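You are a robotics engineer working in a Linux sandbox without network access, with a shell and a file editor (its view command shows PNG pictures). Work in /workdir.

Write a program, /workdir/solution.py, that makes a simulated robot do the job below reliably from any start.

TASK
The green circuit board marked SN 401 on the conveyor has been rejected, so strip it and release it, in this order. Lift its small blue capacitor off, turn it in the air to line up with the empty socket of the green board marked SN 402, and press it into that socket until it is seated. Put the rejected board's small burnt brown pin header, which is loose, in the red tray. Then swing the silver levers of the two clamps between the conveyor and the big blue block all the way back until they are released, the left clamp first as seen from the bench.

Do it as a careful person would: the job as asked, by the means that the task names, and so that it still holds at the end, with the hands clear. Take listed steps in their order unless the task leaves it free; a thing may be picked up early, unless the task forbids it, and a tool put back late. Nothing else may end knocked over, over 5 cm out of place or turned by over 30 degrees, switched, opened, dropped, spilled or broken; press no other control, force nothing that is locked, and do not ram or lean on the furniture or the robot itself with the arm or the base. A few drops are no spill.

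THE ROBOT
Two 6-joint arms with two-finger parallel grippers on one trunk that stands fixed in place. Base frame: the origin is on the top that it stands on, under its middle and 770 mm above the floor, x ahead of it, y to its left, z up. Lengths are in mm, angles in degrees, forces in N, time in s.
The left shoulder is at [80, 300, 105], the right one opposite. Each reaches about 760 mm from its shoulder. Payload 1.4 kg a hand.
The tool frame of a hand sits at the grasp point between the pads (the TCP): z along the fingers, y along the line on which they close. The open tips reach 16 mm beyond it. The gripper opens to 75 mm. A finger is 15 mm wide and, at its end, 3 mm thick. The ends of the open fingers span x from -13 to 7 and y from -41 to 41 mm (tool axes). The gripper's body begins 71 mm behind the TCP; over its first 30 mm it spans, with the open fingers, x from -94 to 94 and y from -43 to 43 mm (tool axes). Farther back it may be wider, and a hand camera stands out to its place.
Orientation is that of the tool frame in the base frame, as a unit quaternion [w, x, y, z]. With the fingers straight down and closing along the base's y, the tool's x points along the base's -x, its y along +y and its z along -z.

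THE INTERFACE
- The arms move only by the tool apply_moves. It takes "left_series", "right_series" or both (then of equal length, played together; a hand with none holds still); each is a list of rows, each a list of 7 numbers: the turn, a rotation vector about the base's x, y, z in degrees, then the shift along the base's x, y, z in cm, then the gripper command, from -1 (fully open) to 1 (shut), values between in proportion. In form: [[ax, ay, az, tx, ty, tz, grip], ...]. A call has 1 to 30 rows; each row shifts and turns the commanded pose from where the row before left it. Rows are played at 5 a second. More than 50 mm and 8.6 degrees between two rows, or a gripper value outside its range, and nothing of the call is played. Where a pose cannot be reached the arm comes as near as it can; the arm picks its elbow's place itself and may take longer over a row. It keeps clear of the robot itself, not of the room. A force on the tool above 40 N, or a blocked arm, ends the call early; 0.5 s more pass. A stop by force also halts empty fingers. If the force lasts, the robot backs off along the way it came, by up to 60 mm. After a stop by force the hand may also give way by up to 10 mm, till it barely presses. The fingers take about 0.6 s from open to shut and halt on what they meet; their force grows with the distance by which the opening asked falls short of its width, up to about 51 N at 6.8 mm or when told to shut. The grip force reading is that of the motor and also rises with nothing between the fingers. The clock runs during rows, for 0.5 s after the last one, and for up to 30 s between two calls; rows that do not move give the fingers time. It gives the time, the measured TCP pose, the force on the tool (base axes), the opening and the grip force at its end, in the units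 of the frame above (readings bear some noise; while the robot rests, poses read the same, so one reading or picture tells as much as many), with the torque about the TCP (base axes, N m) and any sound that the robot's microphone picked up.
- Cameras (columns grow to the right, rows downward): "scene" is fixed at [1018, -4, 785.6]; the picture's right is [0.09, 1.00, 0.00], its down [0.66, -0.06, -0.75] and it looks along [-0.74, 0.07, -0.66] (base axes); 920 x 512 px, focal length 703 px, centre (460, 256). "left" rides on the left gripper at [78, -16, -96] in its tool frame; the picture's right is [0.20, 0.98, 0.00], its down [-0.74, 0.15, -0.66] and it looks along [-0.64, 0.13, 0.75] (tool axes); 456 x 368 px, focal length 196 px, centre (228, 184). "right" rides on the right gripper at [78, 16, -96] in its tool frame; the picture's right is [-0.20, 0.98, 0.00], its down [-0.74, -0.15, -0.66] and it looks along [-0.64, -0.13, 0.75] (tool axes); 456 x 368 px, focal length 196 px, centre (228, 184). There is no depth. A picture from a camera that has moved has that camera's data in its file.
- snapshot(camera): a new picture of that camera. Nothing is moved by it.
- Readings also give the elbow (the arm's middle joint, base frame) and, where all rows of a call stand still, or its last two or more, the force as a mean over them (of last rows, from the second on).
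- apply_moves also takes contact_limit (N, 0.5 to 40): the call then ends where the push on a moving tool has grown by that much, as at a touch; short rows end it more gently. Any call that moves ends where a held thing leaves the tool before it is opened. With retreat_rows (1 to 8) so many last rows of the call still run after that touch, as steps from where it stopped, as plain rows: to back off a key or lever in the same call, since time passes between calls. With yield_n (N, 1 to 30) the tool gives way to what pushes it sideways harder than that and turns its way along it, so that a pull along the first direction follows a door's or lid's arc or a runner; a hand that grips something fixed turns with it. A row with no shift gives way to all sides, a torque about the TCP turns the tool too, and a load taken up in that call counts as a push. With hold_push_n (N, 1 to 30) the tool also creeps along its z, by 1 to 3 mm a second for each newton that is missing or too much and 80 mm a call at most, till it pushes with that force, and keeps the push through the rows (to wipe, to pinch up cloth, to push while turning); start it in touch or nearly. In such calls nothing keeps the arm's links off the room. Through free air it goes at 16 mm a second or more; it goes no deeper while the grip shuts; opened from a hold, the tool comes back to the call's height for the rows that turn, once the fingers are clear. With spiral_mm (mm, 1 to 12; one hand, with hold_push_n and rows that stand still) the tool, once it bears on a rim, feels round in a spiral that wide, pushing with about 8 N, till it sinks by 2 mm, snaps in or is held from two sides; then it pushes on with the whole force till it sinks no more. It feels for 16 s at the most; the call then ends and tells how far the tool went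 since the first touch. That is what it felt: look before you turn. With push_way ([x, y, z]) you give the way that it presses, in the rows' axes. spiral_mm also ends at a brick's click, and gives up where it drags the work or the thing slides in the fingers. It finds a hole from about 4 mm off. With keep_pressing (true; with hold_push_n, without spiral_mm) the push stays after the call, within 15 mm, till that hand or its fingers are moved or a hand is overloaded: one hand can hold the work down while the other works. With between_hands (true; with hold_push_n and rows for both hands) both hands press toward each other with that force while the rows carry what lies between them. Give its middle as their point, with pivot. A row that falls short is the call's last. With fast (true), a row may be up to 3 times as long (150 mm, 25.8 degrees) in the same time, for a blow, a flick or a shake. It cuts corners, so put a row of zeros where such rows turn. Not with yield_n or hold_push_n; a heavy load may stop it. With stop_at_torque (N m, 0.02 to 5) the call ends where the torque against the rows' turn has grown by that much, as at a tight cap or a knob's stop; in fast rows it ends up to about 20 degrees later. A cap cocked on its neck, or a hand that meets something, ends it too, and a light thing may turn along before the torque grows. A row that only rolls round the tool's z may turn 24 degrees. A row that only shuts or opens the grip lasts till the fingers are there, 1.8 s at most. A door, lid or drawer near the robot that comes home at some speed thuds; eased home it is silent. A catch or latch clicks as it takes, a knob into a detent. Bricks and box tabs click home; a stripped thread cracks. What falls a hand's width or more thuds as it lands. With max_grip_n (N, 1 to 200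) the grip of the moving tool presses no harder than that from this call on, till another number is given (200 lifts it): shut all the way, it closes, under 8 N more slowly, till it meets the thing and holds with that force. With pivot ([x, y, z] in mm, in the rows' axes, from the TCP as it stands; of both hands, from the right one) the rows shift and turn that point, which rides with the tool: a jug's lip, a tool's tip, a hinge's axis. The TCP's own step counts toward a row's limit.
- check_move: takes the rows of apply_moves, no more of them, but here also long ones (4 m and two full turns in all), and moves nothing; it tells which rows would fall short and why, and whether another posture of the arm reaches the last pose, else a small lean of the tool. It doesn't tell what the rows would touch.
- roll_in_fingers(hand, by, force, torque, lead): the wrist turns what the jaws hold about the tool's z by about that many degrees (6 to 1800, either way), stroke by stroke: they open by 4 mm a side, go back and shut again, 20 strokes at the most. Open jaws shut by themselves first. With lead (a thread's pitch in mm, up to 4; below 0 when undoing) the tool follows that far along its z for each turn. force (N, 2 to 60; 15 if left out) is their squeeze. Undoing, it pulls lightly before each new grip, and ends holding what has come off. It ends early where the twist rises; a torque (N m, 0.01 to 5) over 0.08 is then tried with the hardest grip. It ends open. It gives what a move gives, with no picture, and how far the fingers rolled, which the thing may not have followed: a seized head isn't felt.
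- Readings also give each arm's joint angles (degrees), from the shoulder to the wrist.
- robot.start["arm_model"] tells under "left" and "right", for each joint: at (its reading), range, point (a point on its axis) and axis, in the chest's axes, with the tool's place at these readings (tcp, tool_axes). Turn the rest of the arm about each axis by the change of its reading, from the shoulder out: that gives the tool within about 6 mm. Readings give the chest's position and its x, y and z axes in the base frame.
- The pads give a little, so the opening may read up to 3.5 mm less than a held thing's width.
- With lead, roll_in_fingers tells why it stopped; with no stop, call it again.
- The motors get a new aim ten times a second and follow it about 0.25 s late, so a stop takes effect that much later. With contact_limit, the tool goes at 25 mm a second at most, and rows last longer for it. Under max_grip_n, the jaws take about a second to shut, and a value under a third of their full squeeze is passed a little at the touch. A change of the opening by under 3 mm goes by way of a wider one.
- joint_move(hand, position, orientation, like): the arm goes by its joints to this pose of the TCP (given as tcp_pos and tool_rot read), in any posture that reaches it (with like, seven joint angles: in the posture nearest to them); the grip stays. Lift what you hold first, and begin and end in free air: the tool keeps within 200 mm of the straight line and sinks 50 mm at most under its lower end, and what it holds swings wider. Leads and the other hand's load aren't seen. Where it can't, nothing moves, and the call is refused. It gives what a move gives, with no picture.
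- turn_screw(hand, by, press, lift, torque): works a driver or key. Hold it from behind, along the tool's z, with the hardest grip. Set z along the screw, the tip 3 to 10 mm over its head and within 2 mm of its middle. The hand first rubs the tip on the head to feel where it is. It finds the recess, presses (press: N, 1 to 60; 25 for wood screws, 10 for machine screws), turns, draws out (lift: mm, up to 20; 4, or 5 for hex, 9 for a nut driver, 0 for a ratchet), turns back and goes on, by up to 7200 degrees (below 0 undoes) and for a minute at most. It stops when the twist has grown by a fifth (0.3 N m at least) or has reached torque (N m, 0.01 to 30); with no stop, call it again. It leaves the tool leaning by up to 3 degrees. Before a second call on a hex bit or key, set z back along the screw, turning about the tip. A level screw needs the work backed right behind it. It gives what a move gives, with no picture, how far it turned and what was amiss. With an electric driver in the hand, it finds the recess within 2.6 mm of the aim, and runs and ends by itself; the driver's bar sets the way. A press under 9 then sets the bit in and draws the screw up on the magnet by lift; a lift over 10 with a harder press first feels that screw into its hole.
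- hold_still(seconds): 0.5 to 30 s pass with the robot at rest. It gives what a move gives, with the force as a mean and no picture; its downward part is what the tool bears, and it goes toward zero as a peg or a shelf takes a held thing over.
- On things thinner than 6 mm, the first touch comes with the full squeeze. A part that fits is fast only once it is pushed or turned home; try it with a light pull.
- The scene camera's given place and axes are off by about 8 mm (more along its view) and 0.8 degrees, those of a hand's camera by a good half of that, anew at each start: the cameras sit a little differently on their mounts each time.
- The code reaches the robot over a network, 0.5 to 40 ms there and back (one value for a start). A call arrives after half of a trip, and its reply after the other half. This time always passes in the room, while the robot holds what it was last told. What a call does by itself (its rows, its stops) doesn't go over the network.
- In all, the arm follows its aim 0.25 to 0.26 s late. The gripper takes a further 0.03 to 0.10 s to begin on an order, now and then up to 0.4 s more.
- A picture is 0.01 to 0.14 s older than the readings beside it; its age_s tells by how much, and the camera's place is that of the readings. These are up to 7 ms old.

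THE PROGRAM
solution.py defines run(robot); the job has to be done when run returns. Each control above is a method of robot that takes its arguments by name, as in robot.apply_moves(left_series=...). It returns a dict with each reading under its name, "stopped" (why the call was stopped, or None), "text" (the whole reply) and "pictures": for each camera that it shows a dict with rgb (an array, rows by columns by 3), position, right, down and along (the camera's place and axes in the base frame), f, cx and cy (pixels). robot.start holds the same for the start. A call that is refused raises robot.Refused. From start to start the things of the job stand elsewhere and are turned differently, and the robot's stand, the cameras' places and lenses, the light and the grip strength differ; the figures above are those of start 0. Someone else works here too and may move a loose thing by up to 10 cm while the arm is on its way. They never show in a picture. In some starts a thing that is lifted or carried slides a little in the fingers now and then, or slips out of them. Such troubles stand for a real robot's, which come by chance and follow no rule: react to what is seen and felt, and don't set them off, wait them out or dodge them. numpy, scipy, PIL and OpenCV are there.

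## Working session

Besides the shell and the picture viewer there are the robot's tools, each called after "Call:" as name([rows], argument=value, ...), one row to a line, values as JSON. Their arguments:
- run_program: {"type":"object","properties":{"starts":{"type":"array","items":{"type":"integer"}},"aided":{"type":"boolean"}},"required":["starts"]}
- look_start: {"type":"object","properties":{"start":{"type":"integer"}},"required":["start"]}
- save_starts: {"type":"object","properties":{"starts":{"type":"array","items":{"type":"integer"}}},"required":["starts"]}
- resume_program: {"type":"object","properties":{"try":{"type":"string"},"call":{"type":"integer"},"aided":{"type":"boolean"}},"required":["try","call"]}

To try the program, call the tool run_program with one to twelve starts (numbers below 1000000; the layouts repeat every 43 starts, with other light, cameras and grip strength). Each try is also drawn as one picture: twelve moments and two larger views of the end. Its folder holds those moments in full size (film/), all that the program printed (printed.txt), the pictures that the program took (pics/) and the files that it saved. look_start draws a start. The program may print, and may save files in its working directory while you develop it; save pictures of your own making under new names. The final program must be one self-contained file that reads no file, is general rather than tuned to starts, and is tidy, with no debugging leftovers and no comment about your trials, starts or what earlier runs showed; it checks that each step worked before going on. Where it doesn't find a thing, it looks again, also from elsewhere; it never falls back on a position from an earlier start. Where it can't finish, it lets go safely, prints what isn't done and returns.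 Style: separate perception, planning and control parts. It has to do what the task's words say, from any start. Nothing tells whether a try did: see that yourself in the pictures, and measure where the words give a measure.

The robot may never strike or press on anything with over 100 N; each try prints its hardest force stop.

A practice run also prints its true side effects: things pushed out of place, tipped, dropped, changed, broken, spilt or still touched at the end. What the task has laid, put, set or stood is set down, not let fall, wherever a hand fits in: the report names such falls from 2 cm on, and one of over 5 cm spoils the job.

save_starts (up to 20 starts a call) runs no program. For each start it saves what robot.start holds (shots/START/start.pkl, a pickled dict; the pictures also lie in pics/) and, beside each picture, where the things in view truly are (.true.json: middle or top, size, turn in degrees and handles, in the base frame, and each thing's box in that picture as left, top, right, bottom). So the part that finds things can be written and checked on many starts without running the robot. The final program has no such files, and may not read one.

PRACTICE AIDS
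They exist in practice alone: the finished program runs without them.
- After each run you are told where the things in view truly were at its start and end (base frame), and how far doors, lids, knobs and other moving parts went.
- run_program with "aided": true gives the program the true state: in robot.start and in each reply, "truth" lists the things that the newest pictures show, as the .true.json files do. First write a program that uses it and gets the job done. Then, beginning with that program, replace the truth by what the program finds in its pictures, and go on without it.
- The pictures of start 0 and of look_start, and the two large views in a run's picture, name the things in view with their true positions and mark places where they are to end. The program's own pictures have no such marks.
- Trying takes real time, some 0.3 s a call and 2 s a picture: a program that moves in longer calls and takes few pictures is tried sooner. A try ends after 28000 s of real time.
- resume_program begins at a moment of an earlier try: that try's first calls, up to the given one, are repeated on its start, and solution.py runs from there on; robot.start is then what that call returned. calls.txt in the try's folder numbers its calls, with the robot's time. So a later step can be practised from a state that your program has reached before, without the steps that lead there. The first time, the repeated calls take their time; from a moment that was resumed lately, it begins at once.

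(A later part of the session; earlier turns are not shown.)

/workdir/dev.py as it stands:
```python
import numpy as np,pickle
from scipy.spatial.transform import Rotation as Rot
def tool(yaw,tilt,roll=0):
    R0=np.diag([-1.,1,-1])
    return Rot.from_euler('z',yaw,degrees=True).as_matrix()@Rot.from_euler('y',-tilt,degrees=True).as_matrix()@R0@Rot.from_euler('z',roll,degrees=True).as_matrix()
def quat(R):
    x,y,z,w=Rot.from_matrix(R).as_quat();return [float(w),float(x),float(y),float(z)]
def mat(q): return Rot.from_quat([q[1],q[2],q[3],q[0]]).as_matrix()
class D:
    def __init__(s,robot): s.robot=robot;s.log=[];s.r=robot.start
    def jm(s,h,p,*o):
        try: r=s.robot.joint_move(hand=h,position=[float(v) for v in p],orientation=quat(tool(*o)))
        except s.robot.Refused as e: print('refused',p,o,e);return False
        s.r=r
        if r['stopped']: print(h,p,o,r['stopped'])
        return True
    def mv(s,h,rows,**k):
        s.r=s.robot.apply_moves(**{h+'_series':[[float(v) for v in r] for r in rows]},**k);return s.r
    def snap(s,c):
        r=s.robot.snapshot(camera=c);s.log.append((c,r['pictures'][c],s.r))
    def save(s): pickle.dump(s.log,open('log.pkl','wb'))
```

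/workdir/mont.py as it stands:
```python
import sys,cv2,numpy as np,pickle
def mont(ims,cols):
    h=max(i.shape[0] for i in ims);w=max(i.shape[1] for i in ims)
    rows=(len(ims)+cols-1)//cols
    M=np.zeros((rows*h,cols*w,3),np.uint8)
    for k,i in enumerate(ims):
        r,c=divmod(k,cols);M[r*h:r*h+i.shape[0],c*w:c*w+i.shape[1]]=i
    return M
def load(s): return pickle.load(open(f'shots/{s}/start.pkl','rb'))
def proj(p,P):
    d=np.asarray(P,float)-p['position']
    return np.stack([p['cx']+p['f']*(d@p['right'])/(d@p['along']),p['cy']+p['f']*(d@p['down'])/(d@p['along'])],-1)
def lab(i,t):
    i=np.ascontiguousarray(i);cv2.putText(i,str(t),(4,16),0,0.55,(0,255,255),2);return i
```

View /workdir/v/c.png

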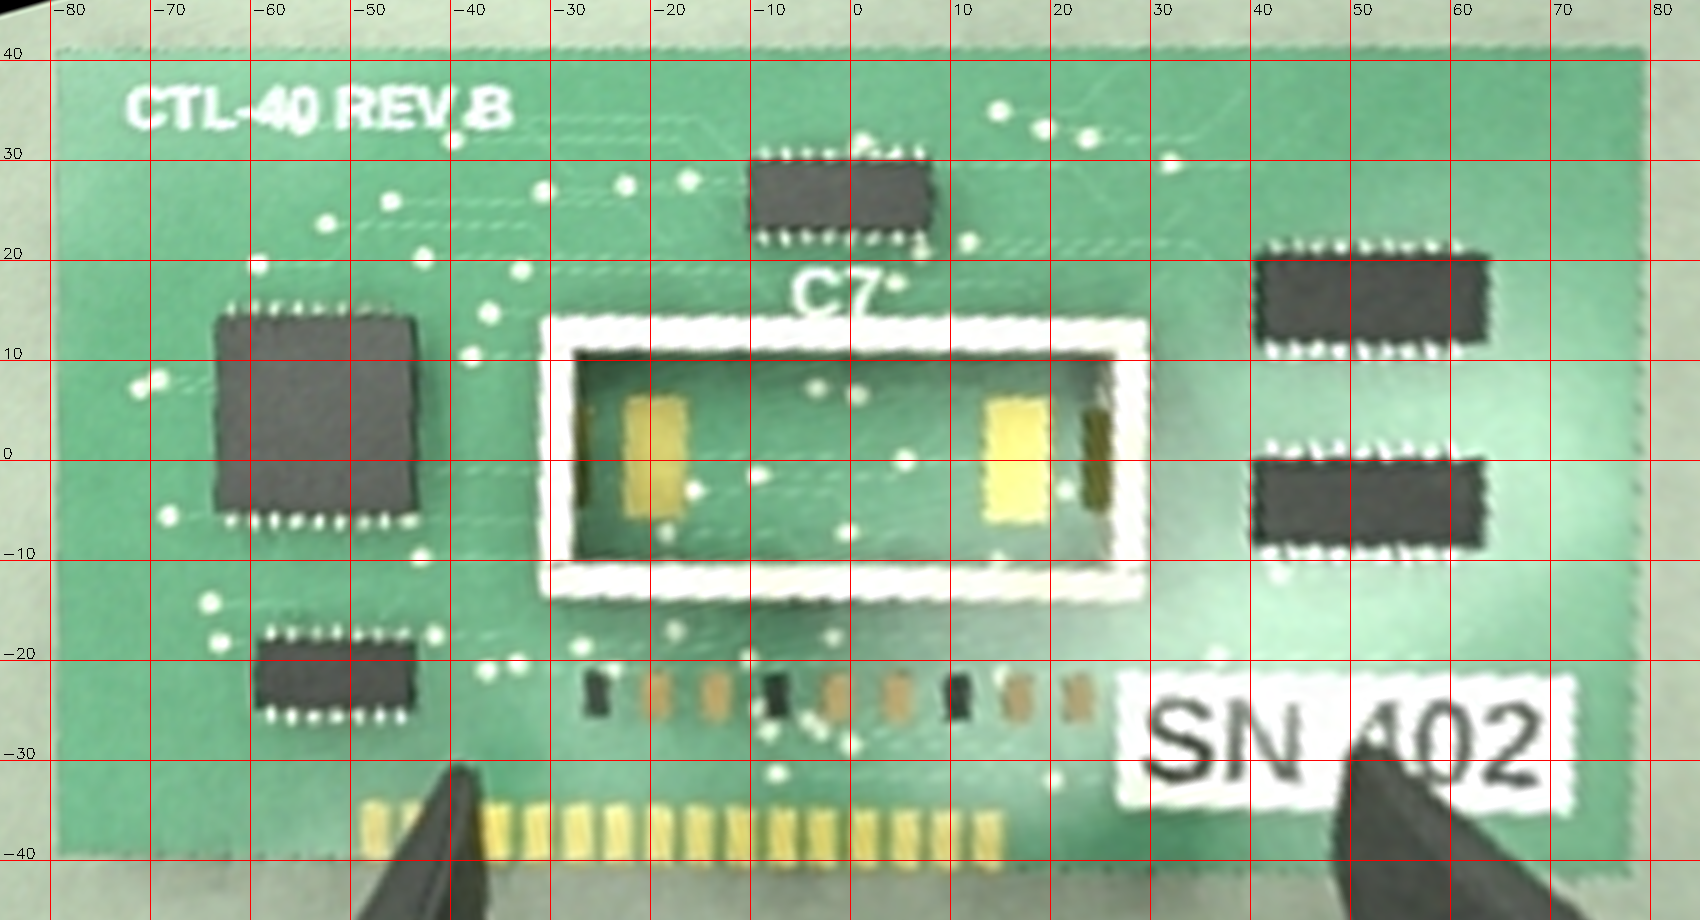

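```bash
cd /workdir; mkdir -p src; cat > src/a_geometry.py <<'E'
import itertools
from collections import namedtuple

import cv2
import numpy as np
from scipy.spatial.transform import Rotation

# --------------------------------------------------------------------------------------
# Geometry: poses are 4 x 4 matrices, lengths are in mm, angles in degrees.
# --------------------------------------------------------------------------------------


def turn(vector):
    """Rotation matrix of a rotation vector."""
    return Rotation.from_rotvec(np.radians(vector)).as_matrix()


def turn_of(matrix):
    """Rotation vector of a rotation matrix."""
    return np.degrees(Rotation.from_matrix(matrix[:3, :3]).as_rotvec())


def pose(position=(0, 0, 0), rotation=None):
    result = np.eye(4)
    result[:3, 3] = position
    if rotation is not None:
        result[:3, :3] = rotation
    return result


def flat_pose(position, yaw=0.0):
    return pose(position, turn([0, 0, yaw]))


def inverse(frame):
    return pose(-frame[:3, :3].T @ frame[:3, 3], frame[:3, :3].T)


def apply(frame, points):
    return np.asarray(points, float) @ frame[:3, :3].T + frame[:3, 3]


def yaw_of(frame):
    return float(np.degrees(np.arctan2(frame[1, 0], frame[0, 0])))


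def wrap(angle, period=360.0):
    return (angle + period / 2) % period - period / 2


def unit(vectors):
    return vectors / np.maximum(np.linalg.norm(vectors, axis=-1, keepdims=True), 1e-9)
E
cat > src/c_fit.py <<'E'


class View:
    """A picture and the pose of its camera (x right, y down, z along)."""

    def __init__(self, picture):
        self.rgb = np.asarray(picture["rgb"], np.float32)
        axes = np.array([picture["right"], picture["down"], picture["along"]], float).T
        self.camera = pose(picture["position"], Rotation.from_matrix(axes).as_matrix())
        self.focal = float(picture["f"])
        self.centre = np.array([picture["cx"], picture["cy"]], float) - 0.5
        self.usable = np.ones(self.rgb.shape[:2], np.uint8)

    def project(self, points):
        local = apply(inverse(self.camera), points)
        depth = local[..., 2:]
        pixels = self.centre + self.focal * local[..., :2] / np.maximum(depth, 1e-3)
        return np.clip(pixels, -1e4, 1e4), depth[..., 0]

    def sample(self, image, pixels):
        pixels = np.asarray(pixels, np.float32)
        return cv2.remap(image, pixels, None, cv2.INTER_LINEAR, borderMode=cv2.BORDER_REPLICATE)

    def shows(self, pixels, depth, margin=2):
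        height, width = self.usable.shape
        inside = (depth > 10) & np.all(
            (pixels >= margin) & (pixels <= [width - 1 - margin, height - 1 - margin]), -1)
        index = np.where(inside[..., None], np.rint(pixels), 0).astype(int)
        return inside & (self.usable[index[..., 1], index[..., 0]] > 0)


def outline(part, eye):
    """The edges of a part that stand out from a viewpoint: (start, end, point inside)."""
    low, high = np.array(part.low, float), np.array(part.high, float)
    middle = (low + high) / 2
    facing = [(eye[i] < low[i], eye[i] > high[i]) for i in range(3)]
    for along in range(3):
        if high[along] == low[along]:
            continue
        first, second = (i for i in range(3) if i != along)
        for side, other in itertools.product((0, 1), repeat=2):
            on_top = second == 2 and other == 1
            if part.kind == "solid":
                wanted = facing[first][side] != facing[second][other]
            elif part.kind == "opening":
                wanted = on_top and facing[first][side]
            else:
                wanted = on_top
            if wanted:
                start, end, inside = low.copy(), high.copy(), middle.copy()
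                start[first] = end[first] = (low, high)[side][first]
                start[second] = end[second] = (low, high)[other][second]
                if part.kind != "solid":
                    inside[2] = high[2]
                yield start, end, inside


def hidden(points, eye, parts):
    """Which points lie behind one of the solid parts."""
    ray = points - eye
    ray[np.abs(ray) < 1e-9] = 1e-9
    result = np.zeros(len(points), bool)
    for part in parts:
        if part.kind == "solid":
            low = (np.array(part.low) + 0.2 - eye) / ray
            high = (np.array(part.high) - 0.2 - eye) / ray
            enter, leave = np.minimum(low, high).max(1), np.maximum(low, high).min(1)
            result |= (enter < leave) & (enter > 0) & (enter < 1)
    return result


Probes = namedtuple("Probes", "view points normals offsets response part")
Fit = namedtuple("Fit", "pose support count spread")


def probe_edges(view, parts, frame, reach, blockers):
    """Look across the expected edges of a model, `reach` pixels to either side."""
    eye = apply(inverse(frame), view.camera[:3, 3])
    points, tangents, insides, owners = [], [], [], []
    for index, part in enumerate(parts):
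        for start, end, inside in outline(part, eye):
            ends, depth = view.project(apply(frame, [start, end]))
            length = np.linalg.norm(ends[1] - ends[0]) if depth.min() > 10 else 300
            count = int(min(length / 2.5, 60))
            if count < 1:
                continue
            margin = max(0.08, min(0.4, 1.5 / length))
            steps = np.linspace(margin, 1 - margin, count) if count > 1 else np.array([0.5])
            points.append(start + steps[:, None] * (end - start))
            tangents += [unit(end - start)] * count
            insides += [inside] * count
            owners += [index] * count
    if not points:
        return None
    points, owners = np.concatenate(points), np.array(owners)
    pixels, depth = view.project(apply(frame, points))
    keep = view.shows(pixels, depth) & ~hidden(points, eye, parts)
    for other_parts, other in blockers:
        into = inverse(other) @ frame
        keep &= ~hidden(apply(into, points), apply(into, eye), other_parts)
    if keep.sum() < 3:
        return None
    points, pixels, owners = points[keep], pixels[keep], owners[keep]
    along = unit(view.project(apply(frame, points + np.array(tangents)[keep]))[0] - pixels)
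    normals = along[:, ::-1] * [1, -1]
    inward = view.project(apply(frame, points + 0.1 * (np.array(insides)[keep] - points)))[0]
    normals *= np.where(np.sum((inward - pixels) * normals, 1) < 0, -1, 1)[:, None]

    steps = np.arange(-reach - 2, reach + 2.01, 0.5)
    line = pixels[:, None] + steps[:, None] * normals[:, None]
    colours = sum(view.sample(view.rgb, line + k * along[:, None]) for k in (-1, 0, 1)) / 3
    cues = np.array([part.cue for part in parts], np.float32)[owners]
    profile = np.einsum("nmc,nc->nm", colours, cues)
    slope = cv2.filter2D(profile, -1, np.array([[-1, -2, -2, 0, 2, 2, 1]], np.float32) / 10)
    slope = np.maximum(slope[:, 4:-4], 0) ** 2
    slope *= view.shows(line[:, 4:-4], depth[:, None], margin=1)
    response = slope / (slope.max(1, keepdims=True) + FAINT_EDGE ** 2)
    offsets = steps[4:-4] + np.sum(pixels * normals, 1)[:, None]
    return Probes(view, points, normals, offsets, response, owners)


def edge_terms(probes, frame, pivot, width):
    """Residuals, weights and derivatives of the probed edges at a pose."""
    view = probes.view
    world = apply(frame, probes.points)
    pixels, depth = view.project(world)
    gaps = probes.offsets - np.sum(pixels * probes.normals, 1)[:, None]
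    pull = probes.response * np.exp(-0.5 * (gaps / width) ** 2)
    mass = pull.sum(1)
    residual = (pull * gaps).sum(1) / (mass + 1e-9) * (1 + min(0.7, 0.5 / width ** 2))
    weight = mass ** 2 / (mass ** 2 + 1)
    lean = -np.sum((pixels - view.centre) * probes.normals, 1) / view.focal
    rate = (np.c_[probes.normals, lean] * (view.focal / depth)[:, None]) @ view.camera[:3, :3].T
    return residual, weight, np.c_[rate, np.radians(np.cross(world - pivot, rate))]


def fit_model(views, parts, guess, doubt, reach=6, pivot=None, blockers=(), start=None):
    """Refine the pose of a model on the edges in one or more views.

    `doubt` is how far the guess may be off: along x, y, z and about x, y, z at `pivot`.
    The result tells the share of edges that were met, their number and the doubt left.
    """
    pivot = guess[:3, 3] if pivot is None else np.asarray(pivot, float)
    prior = np.diag(1 / np.asarray(doubt, float) ** 2)
    frame = guess if start is None else start
    widths = [reach / 1.5 ** k for k in range(1, 9) if reach / 1.5 ** k > 1.1] + [1.0, 0.8, 0.8]
    for width in widths:
        probed = [probe_edges(view, parts, frame, np.ceil(2.5 * width), blockers) for view in views]
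        probed = [probes for probes in probed if probes is not None]
        if not probed:
            return Fit(guess, 0.0, 0, np.asarray(doubt, float))
        for _ in range(4):
            terms = [edge_terms(probes, frame, pivot, width) for probes in probed]
            residual, weight, rates = (np.concatenate(term) for term in zip(*terms))
            weighted = rates.T * weight / (1.2 * width) ** 2
            moved = frame @ inverse(guess)
            drift = np.r_[apply(moved, pivot) - pivot, turn_of(moved)]
            information = weighted @ rates + prior
            step = np.linalg.solve(information, weighted @ residual - prior @ drift)
            frame = pose(pivot + step[:3], turn(step[3:])) @ pose(-pivot) @ frame
    met = (weight > 0.5) & (np.abs(residual) < 0.7)
    return Fit(frame, float(met.mean()), int(met.sum()), np.sqrt(np.diag(np.linalg.inv(information))))
E
cat > src/b_models.py <<'E'


# A part is a box in its thing's frame. Its cue is the mix of red, green and blue that is
# higher inside its outline than outside.
Part = namedtuple("Part", "low high cue kind", defaults=["solid"])
DARK, PALE = (-0.1, -0.7, -0.2), (0.8, 0.0, 0.2)
GREEN, BLUE, RED, GOLD = (-1.0, 1.0, 0.0), (0.0, -1.0, 1.0), (1.0, -1.0, 0.0), (1.0, 0.0, -0.6)
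FAINT_EDGE = 6.0


def block(x, y, length, width, height, cue, kind="solid", foot=0.0):
    return Part((x - length / 2, y - width / 2, foot), (x + length / 2, y + width / 2, foot + height),
                cue, kind)


BOARD = [
    block(0, 0, 158, 82, 1.6, GREEN, foot=-1.6),
    block(0, 0, 58, 27, 6, PALE),
    block(0, 0, 52, 21, 6, (-0.8, 0, -0.2), "opening"),
    block(-52, 4, 20, 20, 2, DARK),
    block(-50, -22, 16, 7, 2, DARK),
    block(0, 26, 18, 7, 2, DARK),
    block(52, 16, 22, 9, 2, DARK),
    block(52, -4, 22, 9, 2, DARK),
    block(50, -28, 46, 13, 0, PALE, "print"),
    block(-16, -38, 64, 6, 0, GOLD, "print"),
]
E
cat > build.sh <<'E'
cd /workdir; cat src/*.py > main.py
E
cat > viz.py <<'E'
from mont import *
import main as M
def draw(view,models,scale=3,crop=None,margin=15):
    im=cv2.resize(np.clip(view.rgb[...,::-1],0,255).astype(np.uint8),None,fx=scale,fy=scale,interpolation=cv2.INTER_CUBIC)
    allp=[]
    for k,(parts,fr) in enumerate(models):
        pr=M.probe_edges(view,parts,fr,2,[m for j,m in enumerate(models) if j!=k])
        if pr is None: continue
        r,w,_=M.edge_terms(pr,fr,fr[:3,3],0.8)
        px=view.project(M.apply(fr,pr.points))[0];allp.append(px)
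        for p,rr,ww in zip(px,r,w):
            q=((p+.5)*scale-.5)*16
            cv2.circle(im,(int(q[0]),int(q[1])),20,(255,0,255) if (ww>.5 and abs(rr)<.7) else (0,0,255),-1,cv2.LINE_AA,4)
    if crop is True and allp:
        a=np.concatenate(allp);lo=np.maximum(a.min(0)-margin,0).astype(int);hi=(a.max(0)+margin).astype(int);crop=(lo[0],lo[1],hi[0],hi[1])
    if crop and crop is not True: im=im[crop[1]*scale:crop[3]*scale,crop[0]*scale:crop[2]*scale]
    return im
E
sh build.sh; cat > t1.py <<'E'
from viz import *
import time
np.set_printoptions(precision=2,suppress=True,linewidth=150)
L=pickle.load(open('runs/007_start0/log.pkl','rb'))
B=M.flat_pose([242,121,1.6],53)
ims=[];out=[]
for i,(c,p,r) in enumerate(L[:14]):
    v=M.View(p);v.usable[165:]=0
    best=None;t=time.time()
    for dx in (-20,0,20):
      for dy in (-20,0,20):
        s=M.pose([dx,dy,8])@B
        f=M.fit_model([v],M.BOARD,B,[15,15,15,5,5,5],14,pivot=v.camera[:3,3],start=s)
        if best is None or f.count*f.support>best.count*best.support: best=f
    cam=B@M.inverse(best.pose)@v.camera
    print(i,round(best.support,2),best.count,cam[:3,3]-v.camera[:3,3],M.turn_of(cam@M.inverse(v.camera)),best.spread,round(time.time()-t,1))
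    out.append(cam)
    ims.append(lab(draw(v,[(M.BOARD,best.pose)],2,(60,0,420,190)),i))
pickle.dump(out,open('cams007.pkl','wb'))
cv2.imwrite('v/m.png',mont([ims[i] for i in (0,2,5,6,7,8)],2))
E
python3 t1.py
```

```text
Traceback (most recent call last):
  File "/workdir/t1.py", line 13, in <module>
    f=M.fit_model([v],M.BOARD,B,[15,15,15,5,5,5],14,pivot=v.camera[:3,3],start=s)
  File "/workdir/main.py", line 227, in fit_model
    probed = [probe_edges(view, parts, frame, np.ceil(2.5 * width), blockers) for view in views]
              ~~~~~~~~~~~^^^^^^^^^^^^^^^^^^^^^^^^^^^^^^^^^^^^^^^^^^^^^^^^^^^^
  File "/workdir/main.py", line 195, in probe_edges
    slope *= view.shows(line[:, 4:-4], depth[:, None], margin=1)
             ~~~~~~~~~~^^^^^^^^^^^^^^^^^^^^^^^^^^^^^^^^^^^^^^^^^
  File "/workdir/main.py", line 105, in shows
    inside = (depth > 10) & np.all(
             ~~~~~~~~~~~~~^~~~~~~~~
ValueError: operands could not be broadcast together with shapes (663,1) (635,97) 
```

View /workdir/v/m.png

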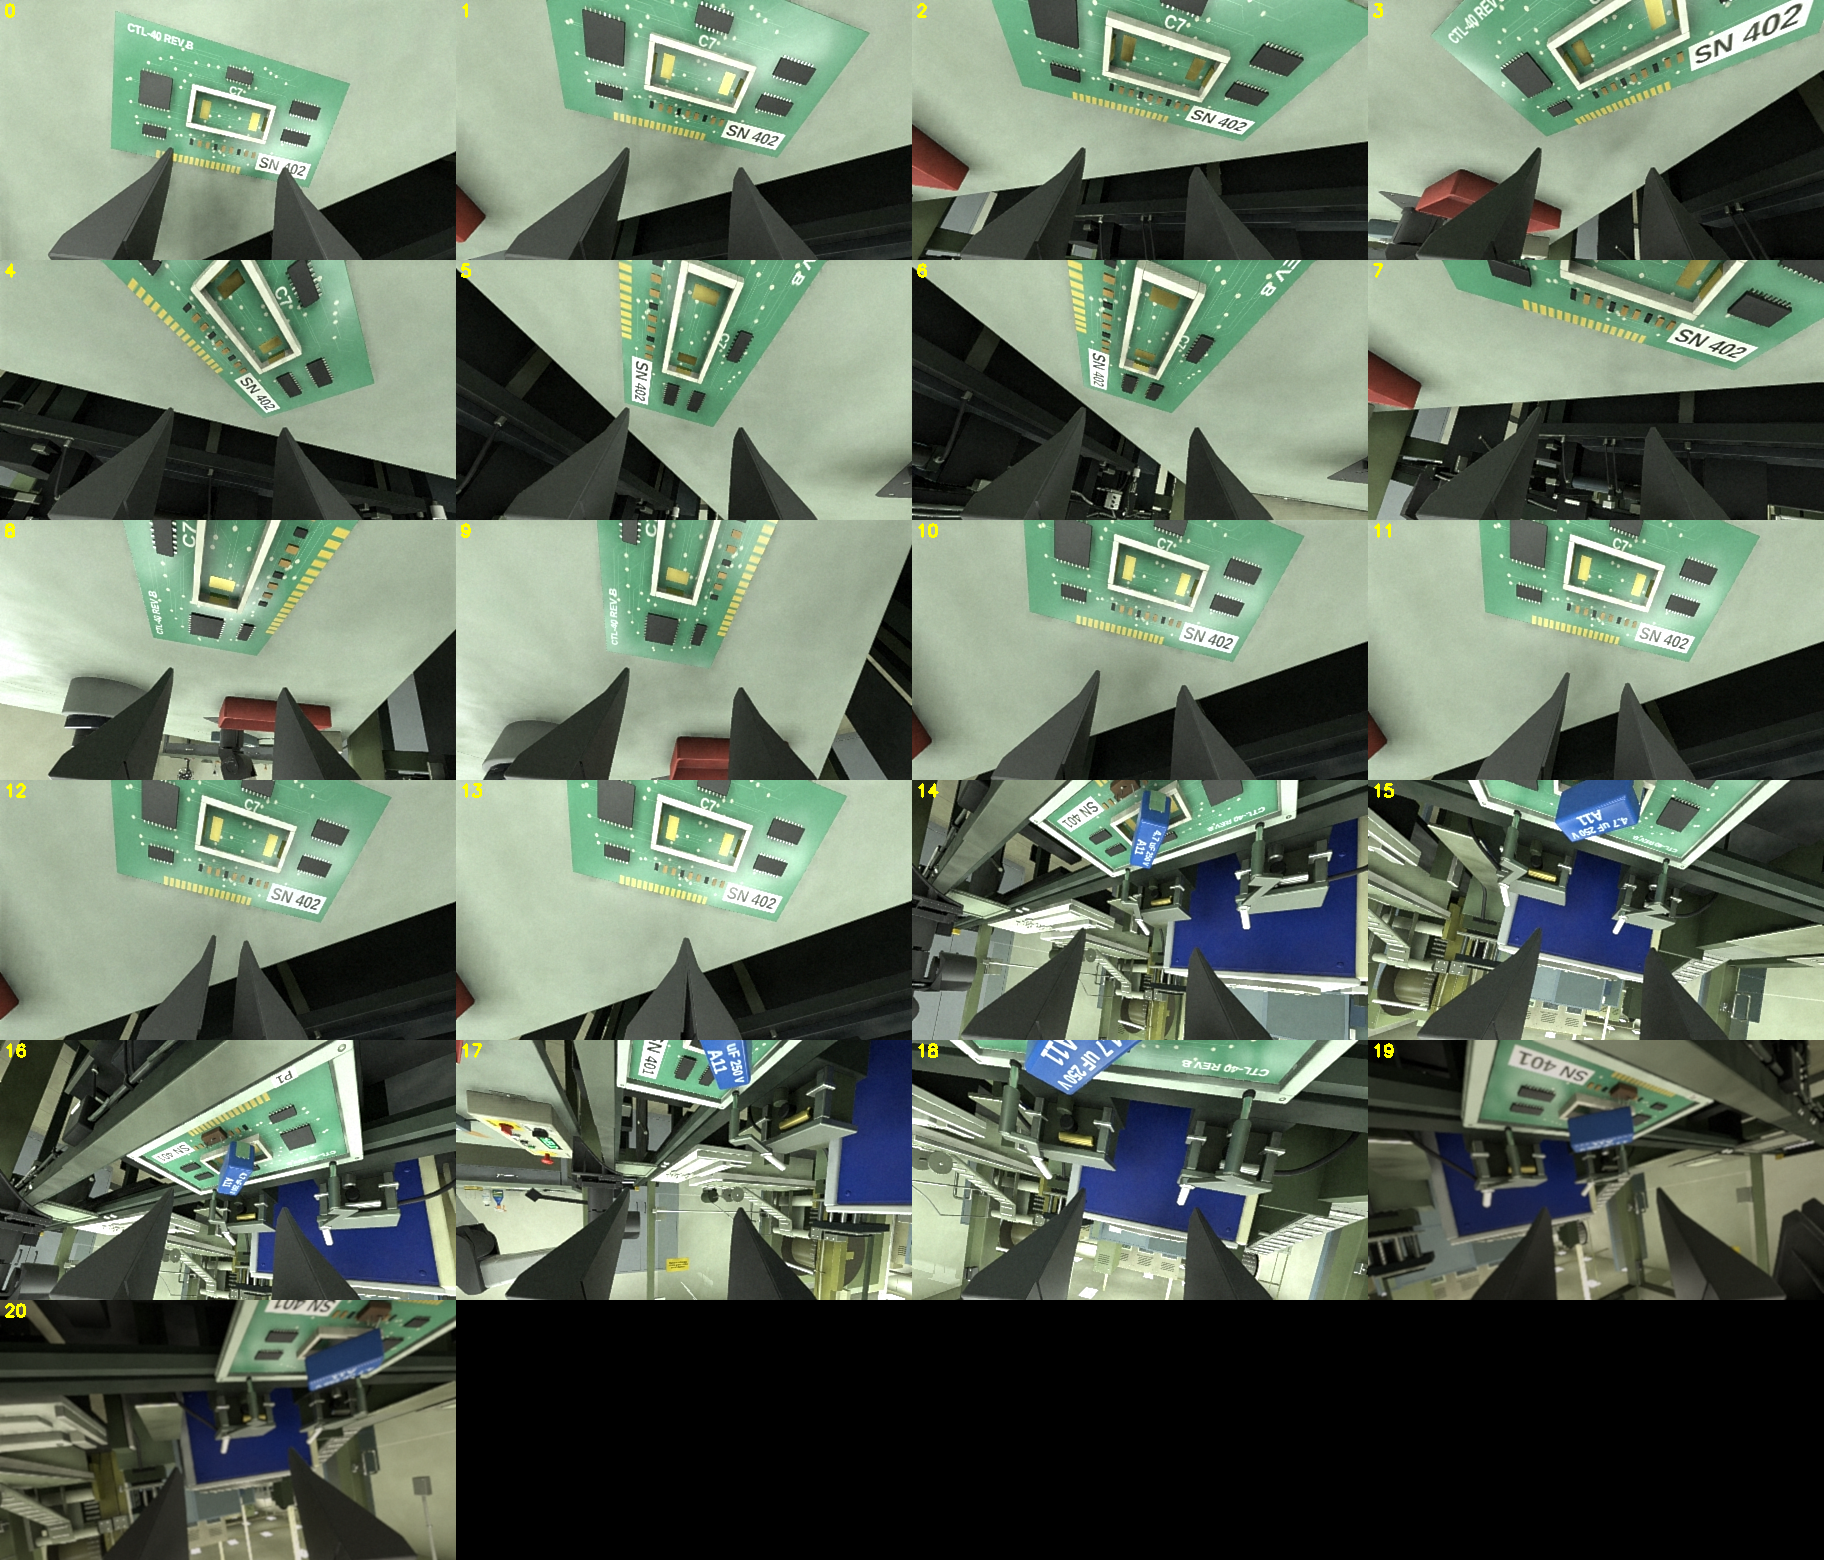

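```bash
cd /workdir; sed -i 's/points, pixels, owners = points\[keep\], pixels\[keep\], owners\[keep\]/points, pixels, depth, owners = points[keep], pixels[keep], depth[keep], owners[keep]/' src/c_fit.py; sh build.sh; python3 t1.py
```

```text
0 0.95 482 [-15.99 -10.17 -14.05] [-0.97 -4.32  2.24] [0.65 0.57 0.14 0.2  0.24 0.06] 1.6
1 0.88 612 [-12.14 -11.57  -7.52] [-1.93 -3.52  2.96] [0.34 0.3  0.13 0.12 0.15 0.04] 1.9
2 0.88 603 [-10.71 -12.76  -2.36] [-2.73 -2.82  2.94] [0.19 0.21 0.15 0.08 0.1  0.06] 2.0
3 0.91 515 [-15.11 -10.98  -1.59] [-2.21 -2.39  2.69] [0.25 0.26 0.2  0.13 0.1  0.07] 2.0
4 0.9 528 [ -5.28 -12.24  -0.43] [-2.93 -3.31  2.82] [0.26 0.24 0.25 0.1  0.16 0.07] 1.9
5 0.89 413 [-1.09 -7.91  3.51] [-2.61 -3.95  2.61] [0.33 0.3  0.23 0.16 0.16 0.08] 1.7
6 0.88 400 [ -1.27 -10.76   4.73] [-3.91 -4.16  2.46] [0.22 0.2  0.19 0.12 0.12 0.08] 1.7
7 0.79 388 [-10.77 -13.39   1.88] [-3.21 -2.49  2.45] [0.15 0.26 0.19 0.11 0.1  0.08] 1.8
8 0.85 359 [-13.53  -5.35   2.86] [-1.02 -2.49  2.47] [0.27 0.22 0.21 0.14 0.13 0.09] 1.8
9 0.91 357 [-19.25  -6.62  -0.9 ] [-2.61 -2.53  2.73] [0.5  0.51 0.27 0.23 0.21 0.1 ] 1.7
10 0.93 534 [-13.01 -11.59 -10.49] [-1.65 -4.    2.78] [0.62 0.48 0.12 0.17 0.23 0.05] 1.7
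11 0.93 536 [-12.79 -11.7  -10.53] [-1.6  -3.92  2.81] [0.62 0.48 0.12 0.17 0.23 0.05] 1.7
12 0.93 542 [-13.13 -11.87 -10.56] [-1.56 -3.94  2.71] [0.61 0.47 0.12 0.17 0.23 0.05] 1.8
13 0.92 532 [-12.68 -11.16 -10.68] [-1.63 -3.96  2.83] [0.62 0.48 0.12 0.17 0.23 0.05] 1.8
```

```bash
cd /workdir; cat > ba.py <<'E'
from viz import *
from scipy.optimize import least_squares
np.set_printoptions(precision=2,suppress=True,linewidth=150)
def ba(views,frames,parts,free,freeposes=True,intr=True,rounds=3,blockers=None,shared=False):
    """free: list of (partidx, 0/1 low/high, axis)"""
    parts=list(parts)
    for rnd in range(rounds):
        data=[]
        for vi,(v,fr) in enumerate(zip(views,frames)):
            pr=M.probe_edges(v,parts,fr,4 if rnd<2 else 2,blockers[vi] if blockers else [])
            if pr is None: continue
            px=v.project(M.apply(fr,pr.points))[0];base=np.sum(px*pr.normals,1);c=base.copy()
            for w in ([2,1.5] if rnd<2 else [])+[1,.8,.8,.8,.8,.8]:
                g=pr.offsets-c[:,None];pull=pr.response*np.exp(-.5*(g/w)**2);m=pull.sum(1);c=c+(pull*g).sum(1)/(m+1e-9)
            k=m>1
            lo=np.array([parts[i].low for i in pr.part]);hi=np.array([parts[i].high for i in pr.part])
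            fr_=(pr.points-lo)/np.maximum(hi-lo,1e-9)
            data.append((vi,pr.part[k],fr_[k],pr.normals[k],c[k]))
        B0=np.array([[p.low,p.high] for p in parts],float)
        n=len(free)
        def unpack(x):
            B=B0.copy()
            for j,(a,b,c) in enumerate(free): B[a,b,c]+=x[j]
            F=[]
            for i,fr in enumerate(frames):
                y=x[n+4+6*i:n+10+6*i]
                F.append(fr@M.pose(y[:3],M.turn(y[3:])) if freeposes else fr)
            return B,x[n:n+4]*intr,F
        def res(x,split=False):
            B,I,F=unpack(x);o=[]
            for vi,pi,fr_,nn,c in data:
                v=views[vi];P=B[pi,0]+fr_*(B[pi,1]-B[pi,0])
                l=M.apply(M.inverse(v.camera)@F[vi],P);u=l[:,:2]/l[:,2:]
                u=u*(1+I[0]/100+I[1]/100*np.sum(u*u,1)[:,None])*v.focal+v.centre+I[2:]
                o.append(np.sum(u*nn,1)-c)
            if split: return o
            return np.r_[np.concatenate(o),x*0.02]
        s=least_squares(res,np.zeros(n+4+(6*len(frames) if freeposes else 0)),loss='cauchy',f_scale=.3,max_nfev=15)
        B,I,frames=unpack(s.x)
        parts=[p._replace(low=tuple(b[0]),high=tuple(b[1])) for p,b in zip(parts,B)]
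        print('round',rnd,'med',np.median(np.abs(s.fun)),'intr',I)
    for b in B: print('centre',(b[0,:2]+b[1,:2])/2,'size',b[1,:2]-b[0,:2],'z',b[:,2])
    return parts,frames
if __name__=='__main__':
    L=pickle.load(open('runs/007_start0/log.pkl','rb'));cams=pickle.load(open('cams007.pkl','rb'))
    B=M.flat_pose([242,121,1.6],53)
    views=[]
    for (c,p,r),cam in zip(L[:11],cams):
        v=M.View(p);v.usable[148:]=0;v.camera=cam;views.append(v)
    free=[(a,b,c) for a in range(1,len(M.BOARD)) for b in (0,1) for c in (0,1)]+[(a,1,2) for a in range(1,8)]
    parts,F=ba(views,[B]*len(views),M.BOARD,free)
    parts,F=ba(views,F,parts,free,intr=False,rounds=1)
    cv2.imwrite('v/m.png',mont([draw(views[i],[(parts,F[i])],3,(80,0,400,170)) for i in (1,6)],2))
E
python3 ba.py
```

```text
round 0 med 0.08228716239977629 intr [-0.05  0.16  0.17 -0.77]
round 1 med 0.08369596924466549 intr [-0.09  0.14  0.16 -0.84]
round 2 med 0.0792706591332859 intr [-0.12  0.11  0.11 -0.79]
centre [0. 0.] size [158.  82.] z [-1.6  0. ]
centre [0.05 0.01] size [58.21 27.12] z [0.   5.69]
centre [ 4.07 -0.31] size [60.24 21.74] z [0.   5.51]
centre [-52.17   4.  ] size [20.16 20.05] z [0.   1.82]
centre [-50.09 -22.19] size [15.85  6.51] z [0.  2.2]
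centre [ 0.11 26.12] size [18.11  7.02] z [0.   1.84]
centre [52.24 16.01] size [21.75  8.81] z [0.   2.12]
centre [52.26 -4.11] size [21.71  8.66] z [0.   2.13]
centre [ 50.88 -27.98] size [44.8  13.62] z [0. 0.]
centre [-15.33 -38.19] size [64.83  5.79] z [0. 0.]
round 0 med 0.0833073669433162 intr [-0.  0.  0. -0.]
centre [0. 0.] size [158.  82.] z [-1.6  0. ]
centre [ 0.07 -0.03] size [58.2  27.11] z [0.   5.72]
centre [ 5.32 -0.46] size [62.7  21.95] z [0.  5.5]
centre [-52.16   3.98] size [20.16 20.04] z [0.   1.85]
centre [-50.09 -22.2 ] size [15.85  6.5 ] z [0.   2.22]
centre [ 0.13 26.08] size [18.1   7.01] z [0.   1.88]
centre [52.28 15.98] size [21.78  8.81] z [0.   2.08]
centre [52.27 -4.13] size [21.69  8.65] z [0.   2.16]
centre [ 50.89 -28.01] size [44.8  13.61] z [0. 0.]
centre [-15.32 -38.2 ] size [64.84  5.79] z [0. 0.]
```

```bash
cd /workdir; python3 - <<'E'
from viz import *
from dev import mat
np.set_printoptions(precision=2,suppress=True,linewidth=150)
ims=[]
for s in range(8):
    st=load(s)
    for h in ['left','right']:
        v=M.View(st['pictures'][h]);T=M.pose(st[h+'_tcp_pos'],mat(st[h+'_tool_rot']))
        X=M.inverse(T)@v.camera
        print(s,h,X[:3,3],M.turn_of(X),v.focal)
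        if h=='left':
            im=np.clip(255*(v.rgb[110:368,20:440,::-1]/160)**.7,0,255).astype(np.uint8).copy()
            for y in (-37.5,37.5):
                u=v.project(M.apply(T,[0,y,16]))[0]-[20,110];cv2.circle(im,tuple(u.astype(int)),2,(0,0,255),-1)
            ims.append(lab(im,s))
cv2.imwrite('v/m.png',mont(ims,4))
L=pickle.load(open('runs/007_start0/log.pkl','rb'))
ims=[cv2.resize(np.clip(255*(L[i][1]['rgb'][135:255,120:340,::-1]/220)**.7,0,255).astype(np.uint8),None,fx=4,fy=4,interpolation=cv2.INTER_CUBIC) for i in (9,13)]
cv2.imwrite('v/c.png',mont(ims,2))
for i in range(9,14): print(L[i][2]['left_gripper_width'])
E
```

```text
0 left [ 77.95 -15.57 -96.1 ] [-34.33 -28.13  74.67] 195.5
0 right [ 77.57  15.77 -96.16] [-29.49 -36.4   96.77] 195.5
1 left [ 78.78 -16.37 -96.45] [-34.25 -27.84  74.72] 195.5
1 right [ 78.32  16.73 -96.42] [-29.5  -36.16  96.89] 195.5
2 left [ 78.89 -16.41 -96.28] [-34.32 -27.92  74.76] 195.5
2 right [ 78.73  16.81 -96.17] [-29.47 -36.22  96.77] 195.5
3 left [ 77.6  -16.22 -96.2 ] [-34.38 -27.91  74.78] 195.5
3 right [ 77.62  15.52 -96.5 ] [-29.4  -36.16  96.99] 195.5
4 left [ 77.91 -17.01 -96.15] [-34.41 -28.    74.71] 195.5
4 right [ 79.13  15.9  -96.44] [-29.44 -36.21  96.75] 195.5
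5 left [ 78.1  -16.71 -96.3 ] [-34.37 -27.95  74.74] 195.5
5 right [ 78.68  15.77 -96.35] [-29.52 -36.13  96.73] 195.5
6 left [ 78.58 -16.87 -96.55] [-34.2  -27.96  74.66] 195.5
6 right [ 78.8   16.61 -96.23] [-29.41 -36.25  96.75] 195.5
7 left [ 78.48 -15.87 -96.55] [-34.44 -27.95  74.74] 195.5
7 right [ 77.69  16.77 -96.37] [-29.63 -36.23  96.84] 195.5
75.0
56.0
37.9
19.0
0.0
```

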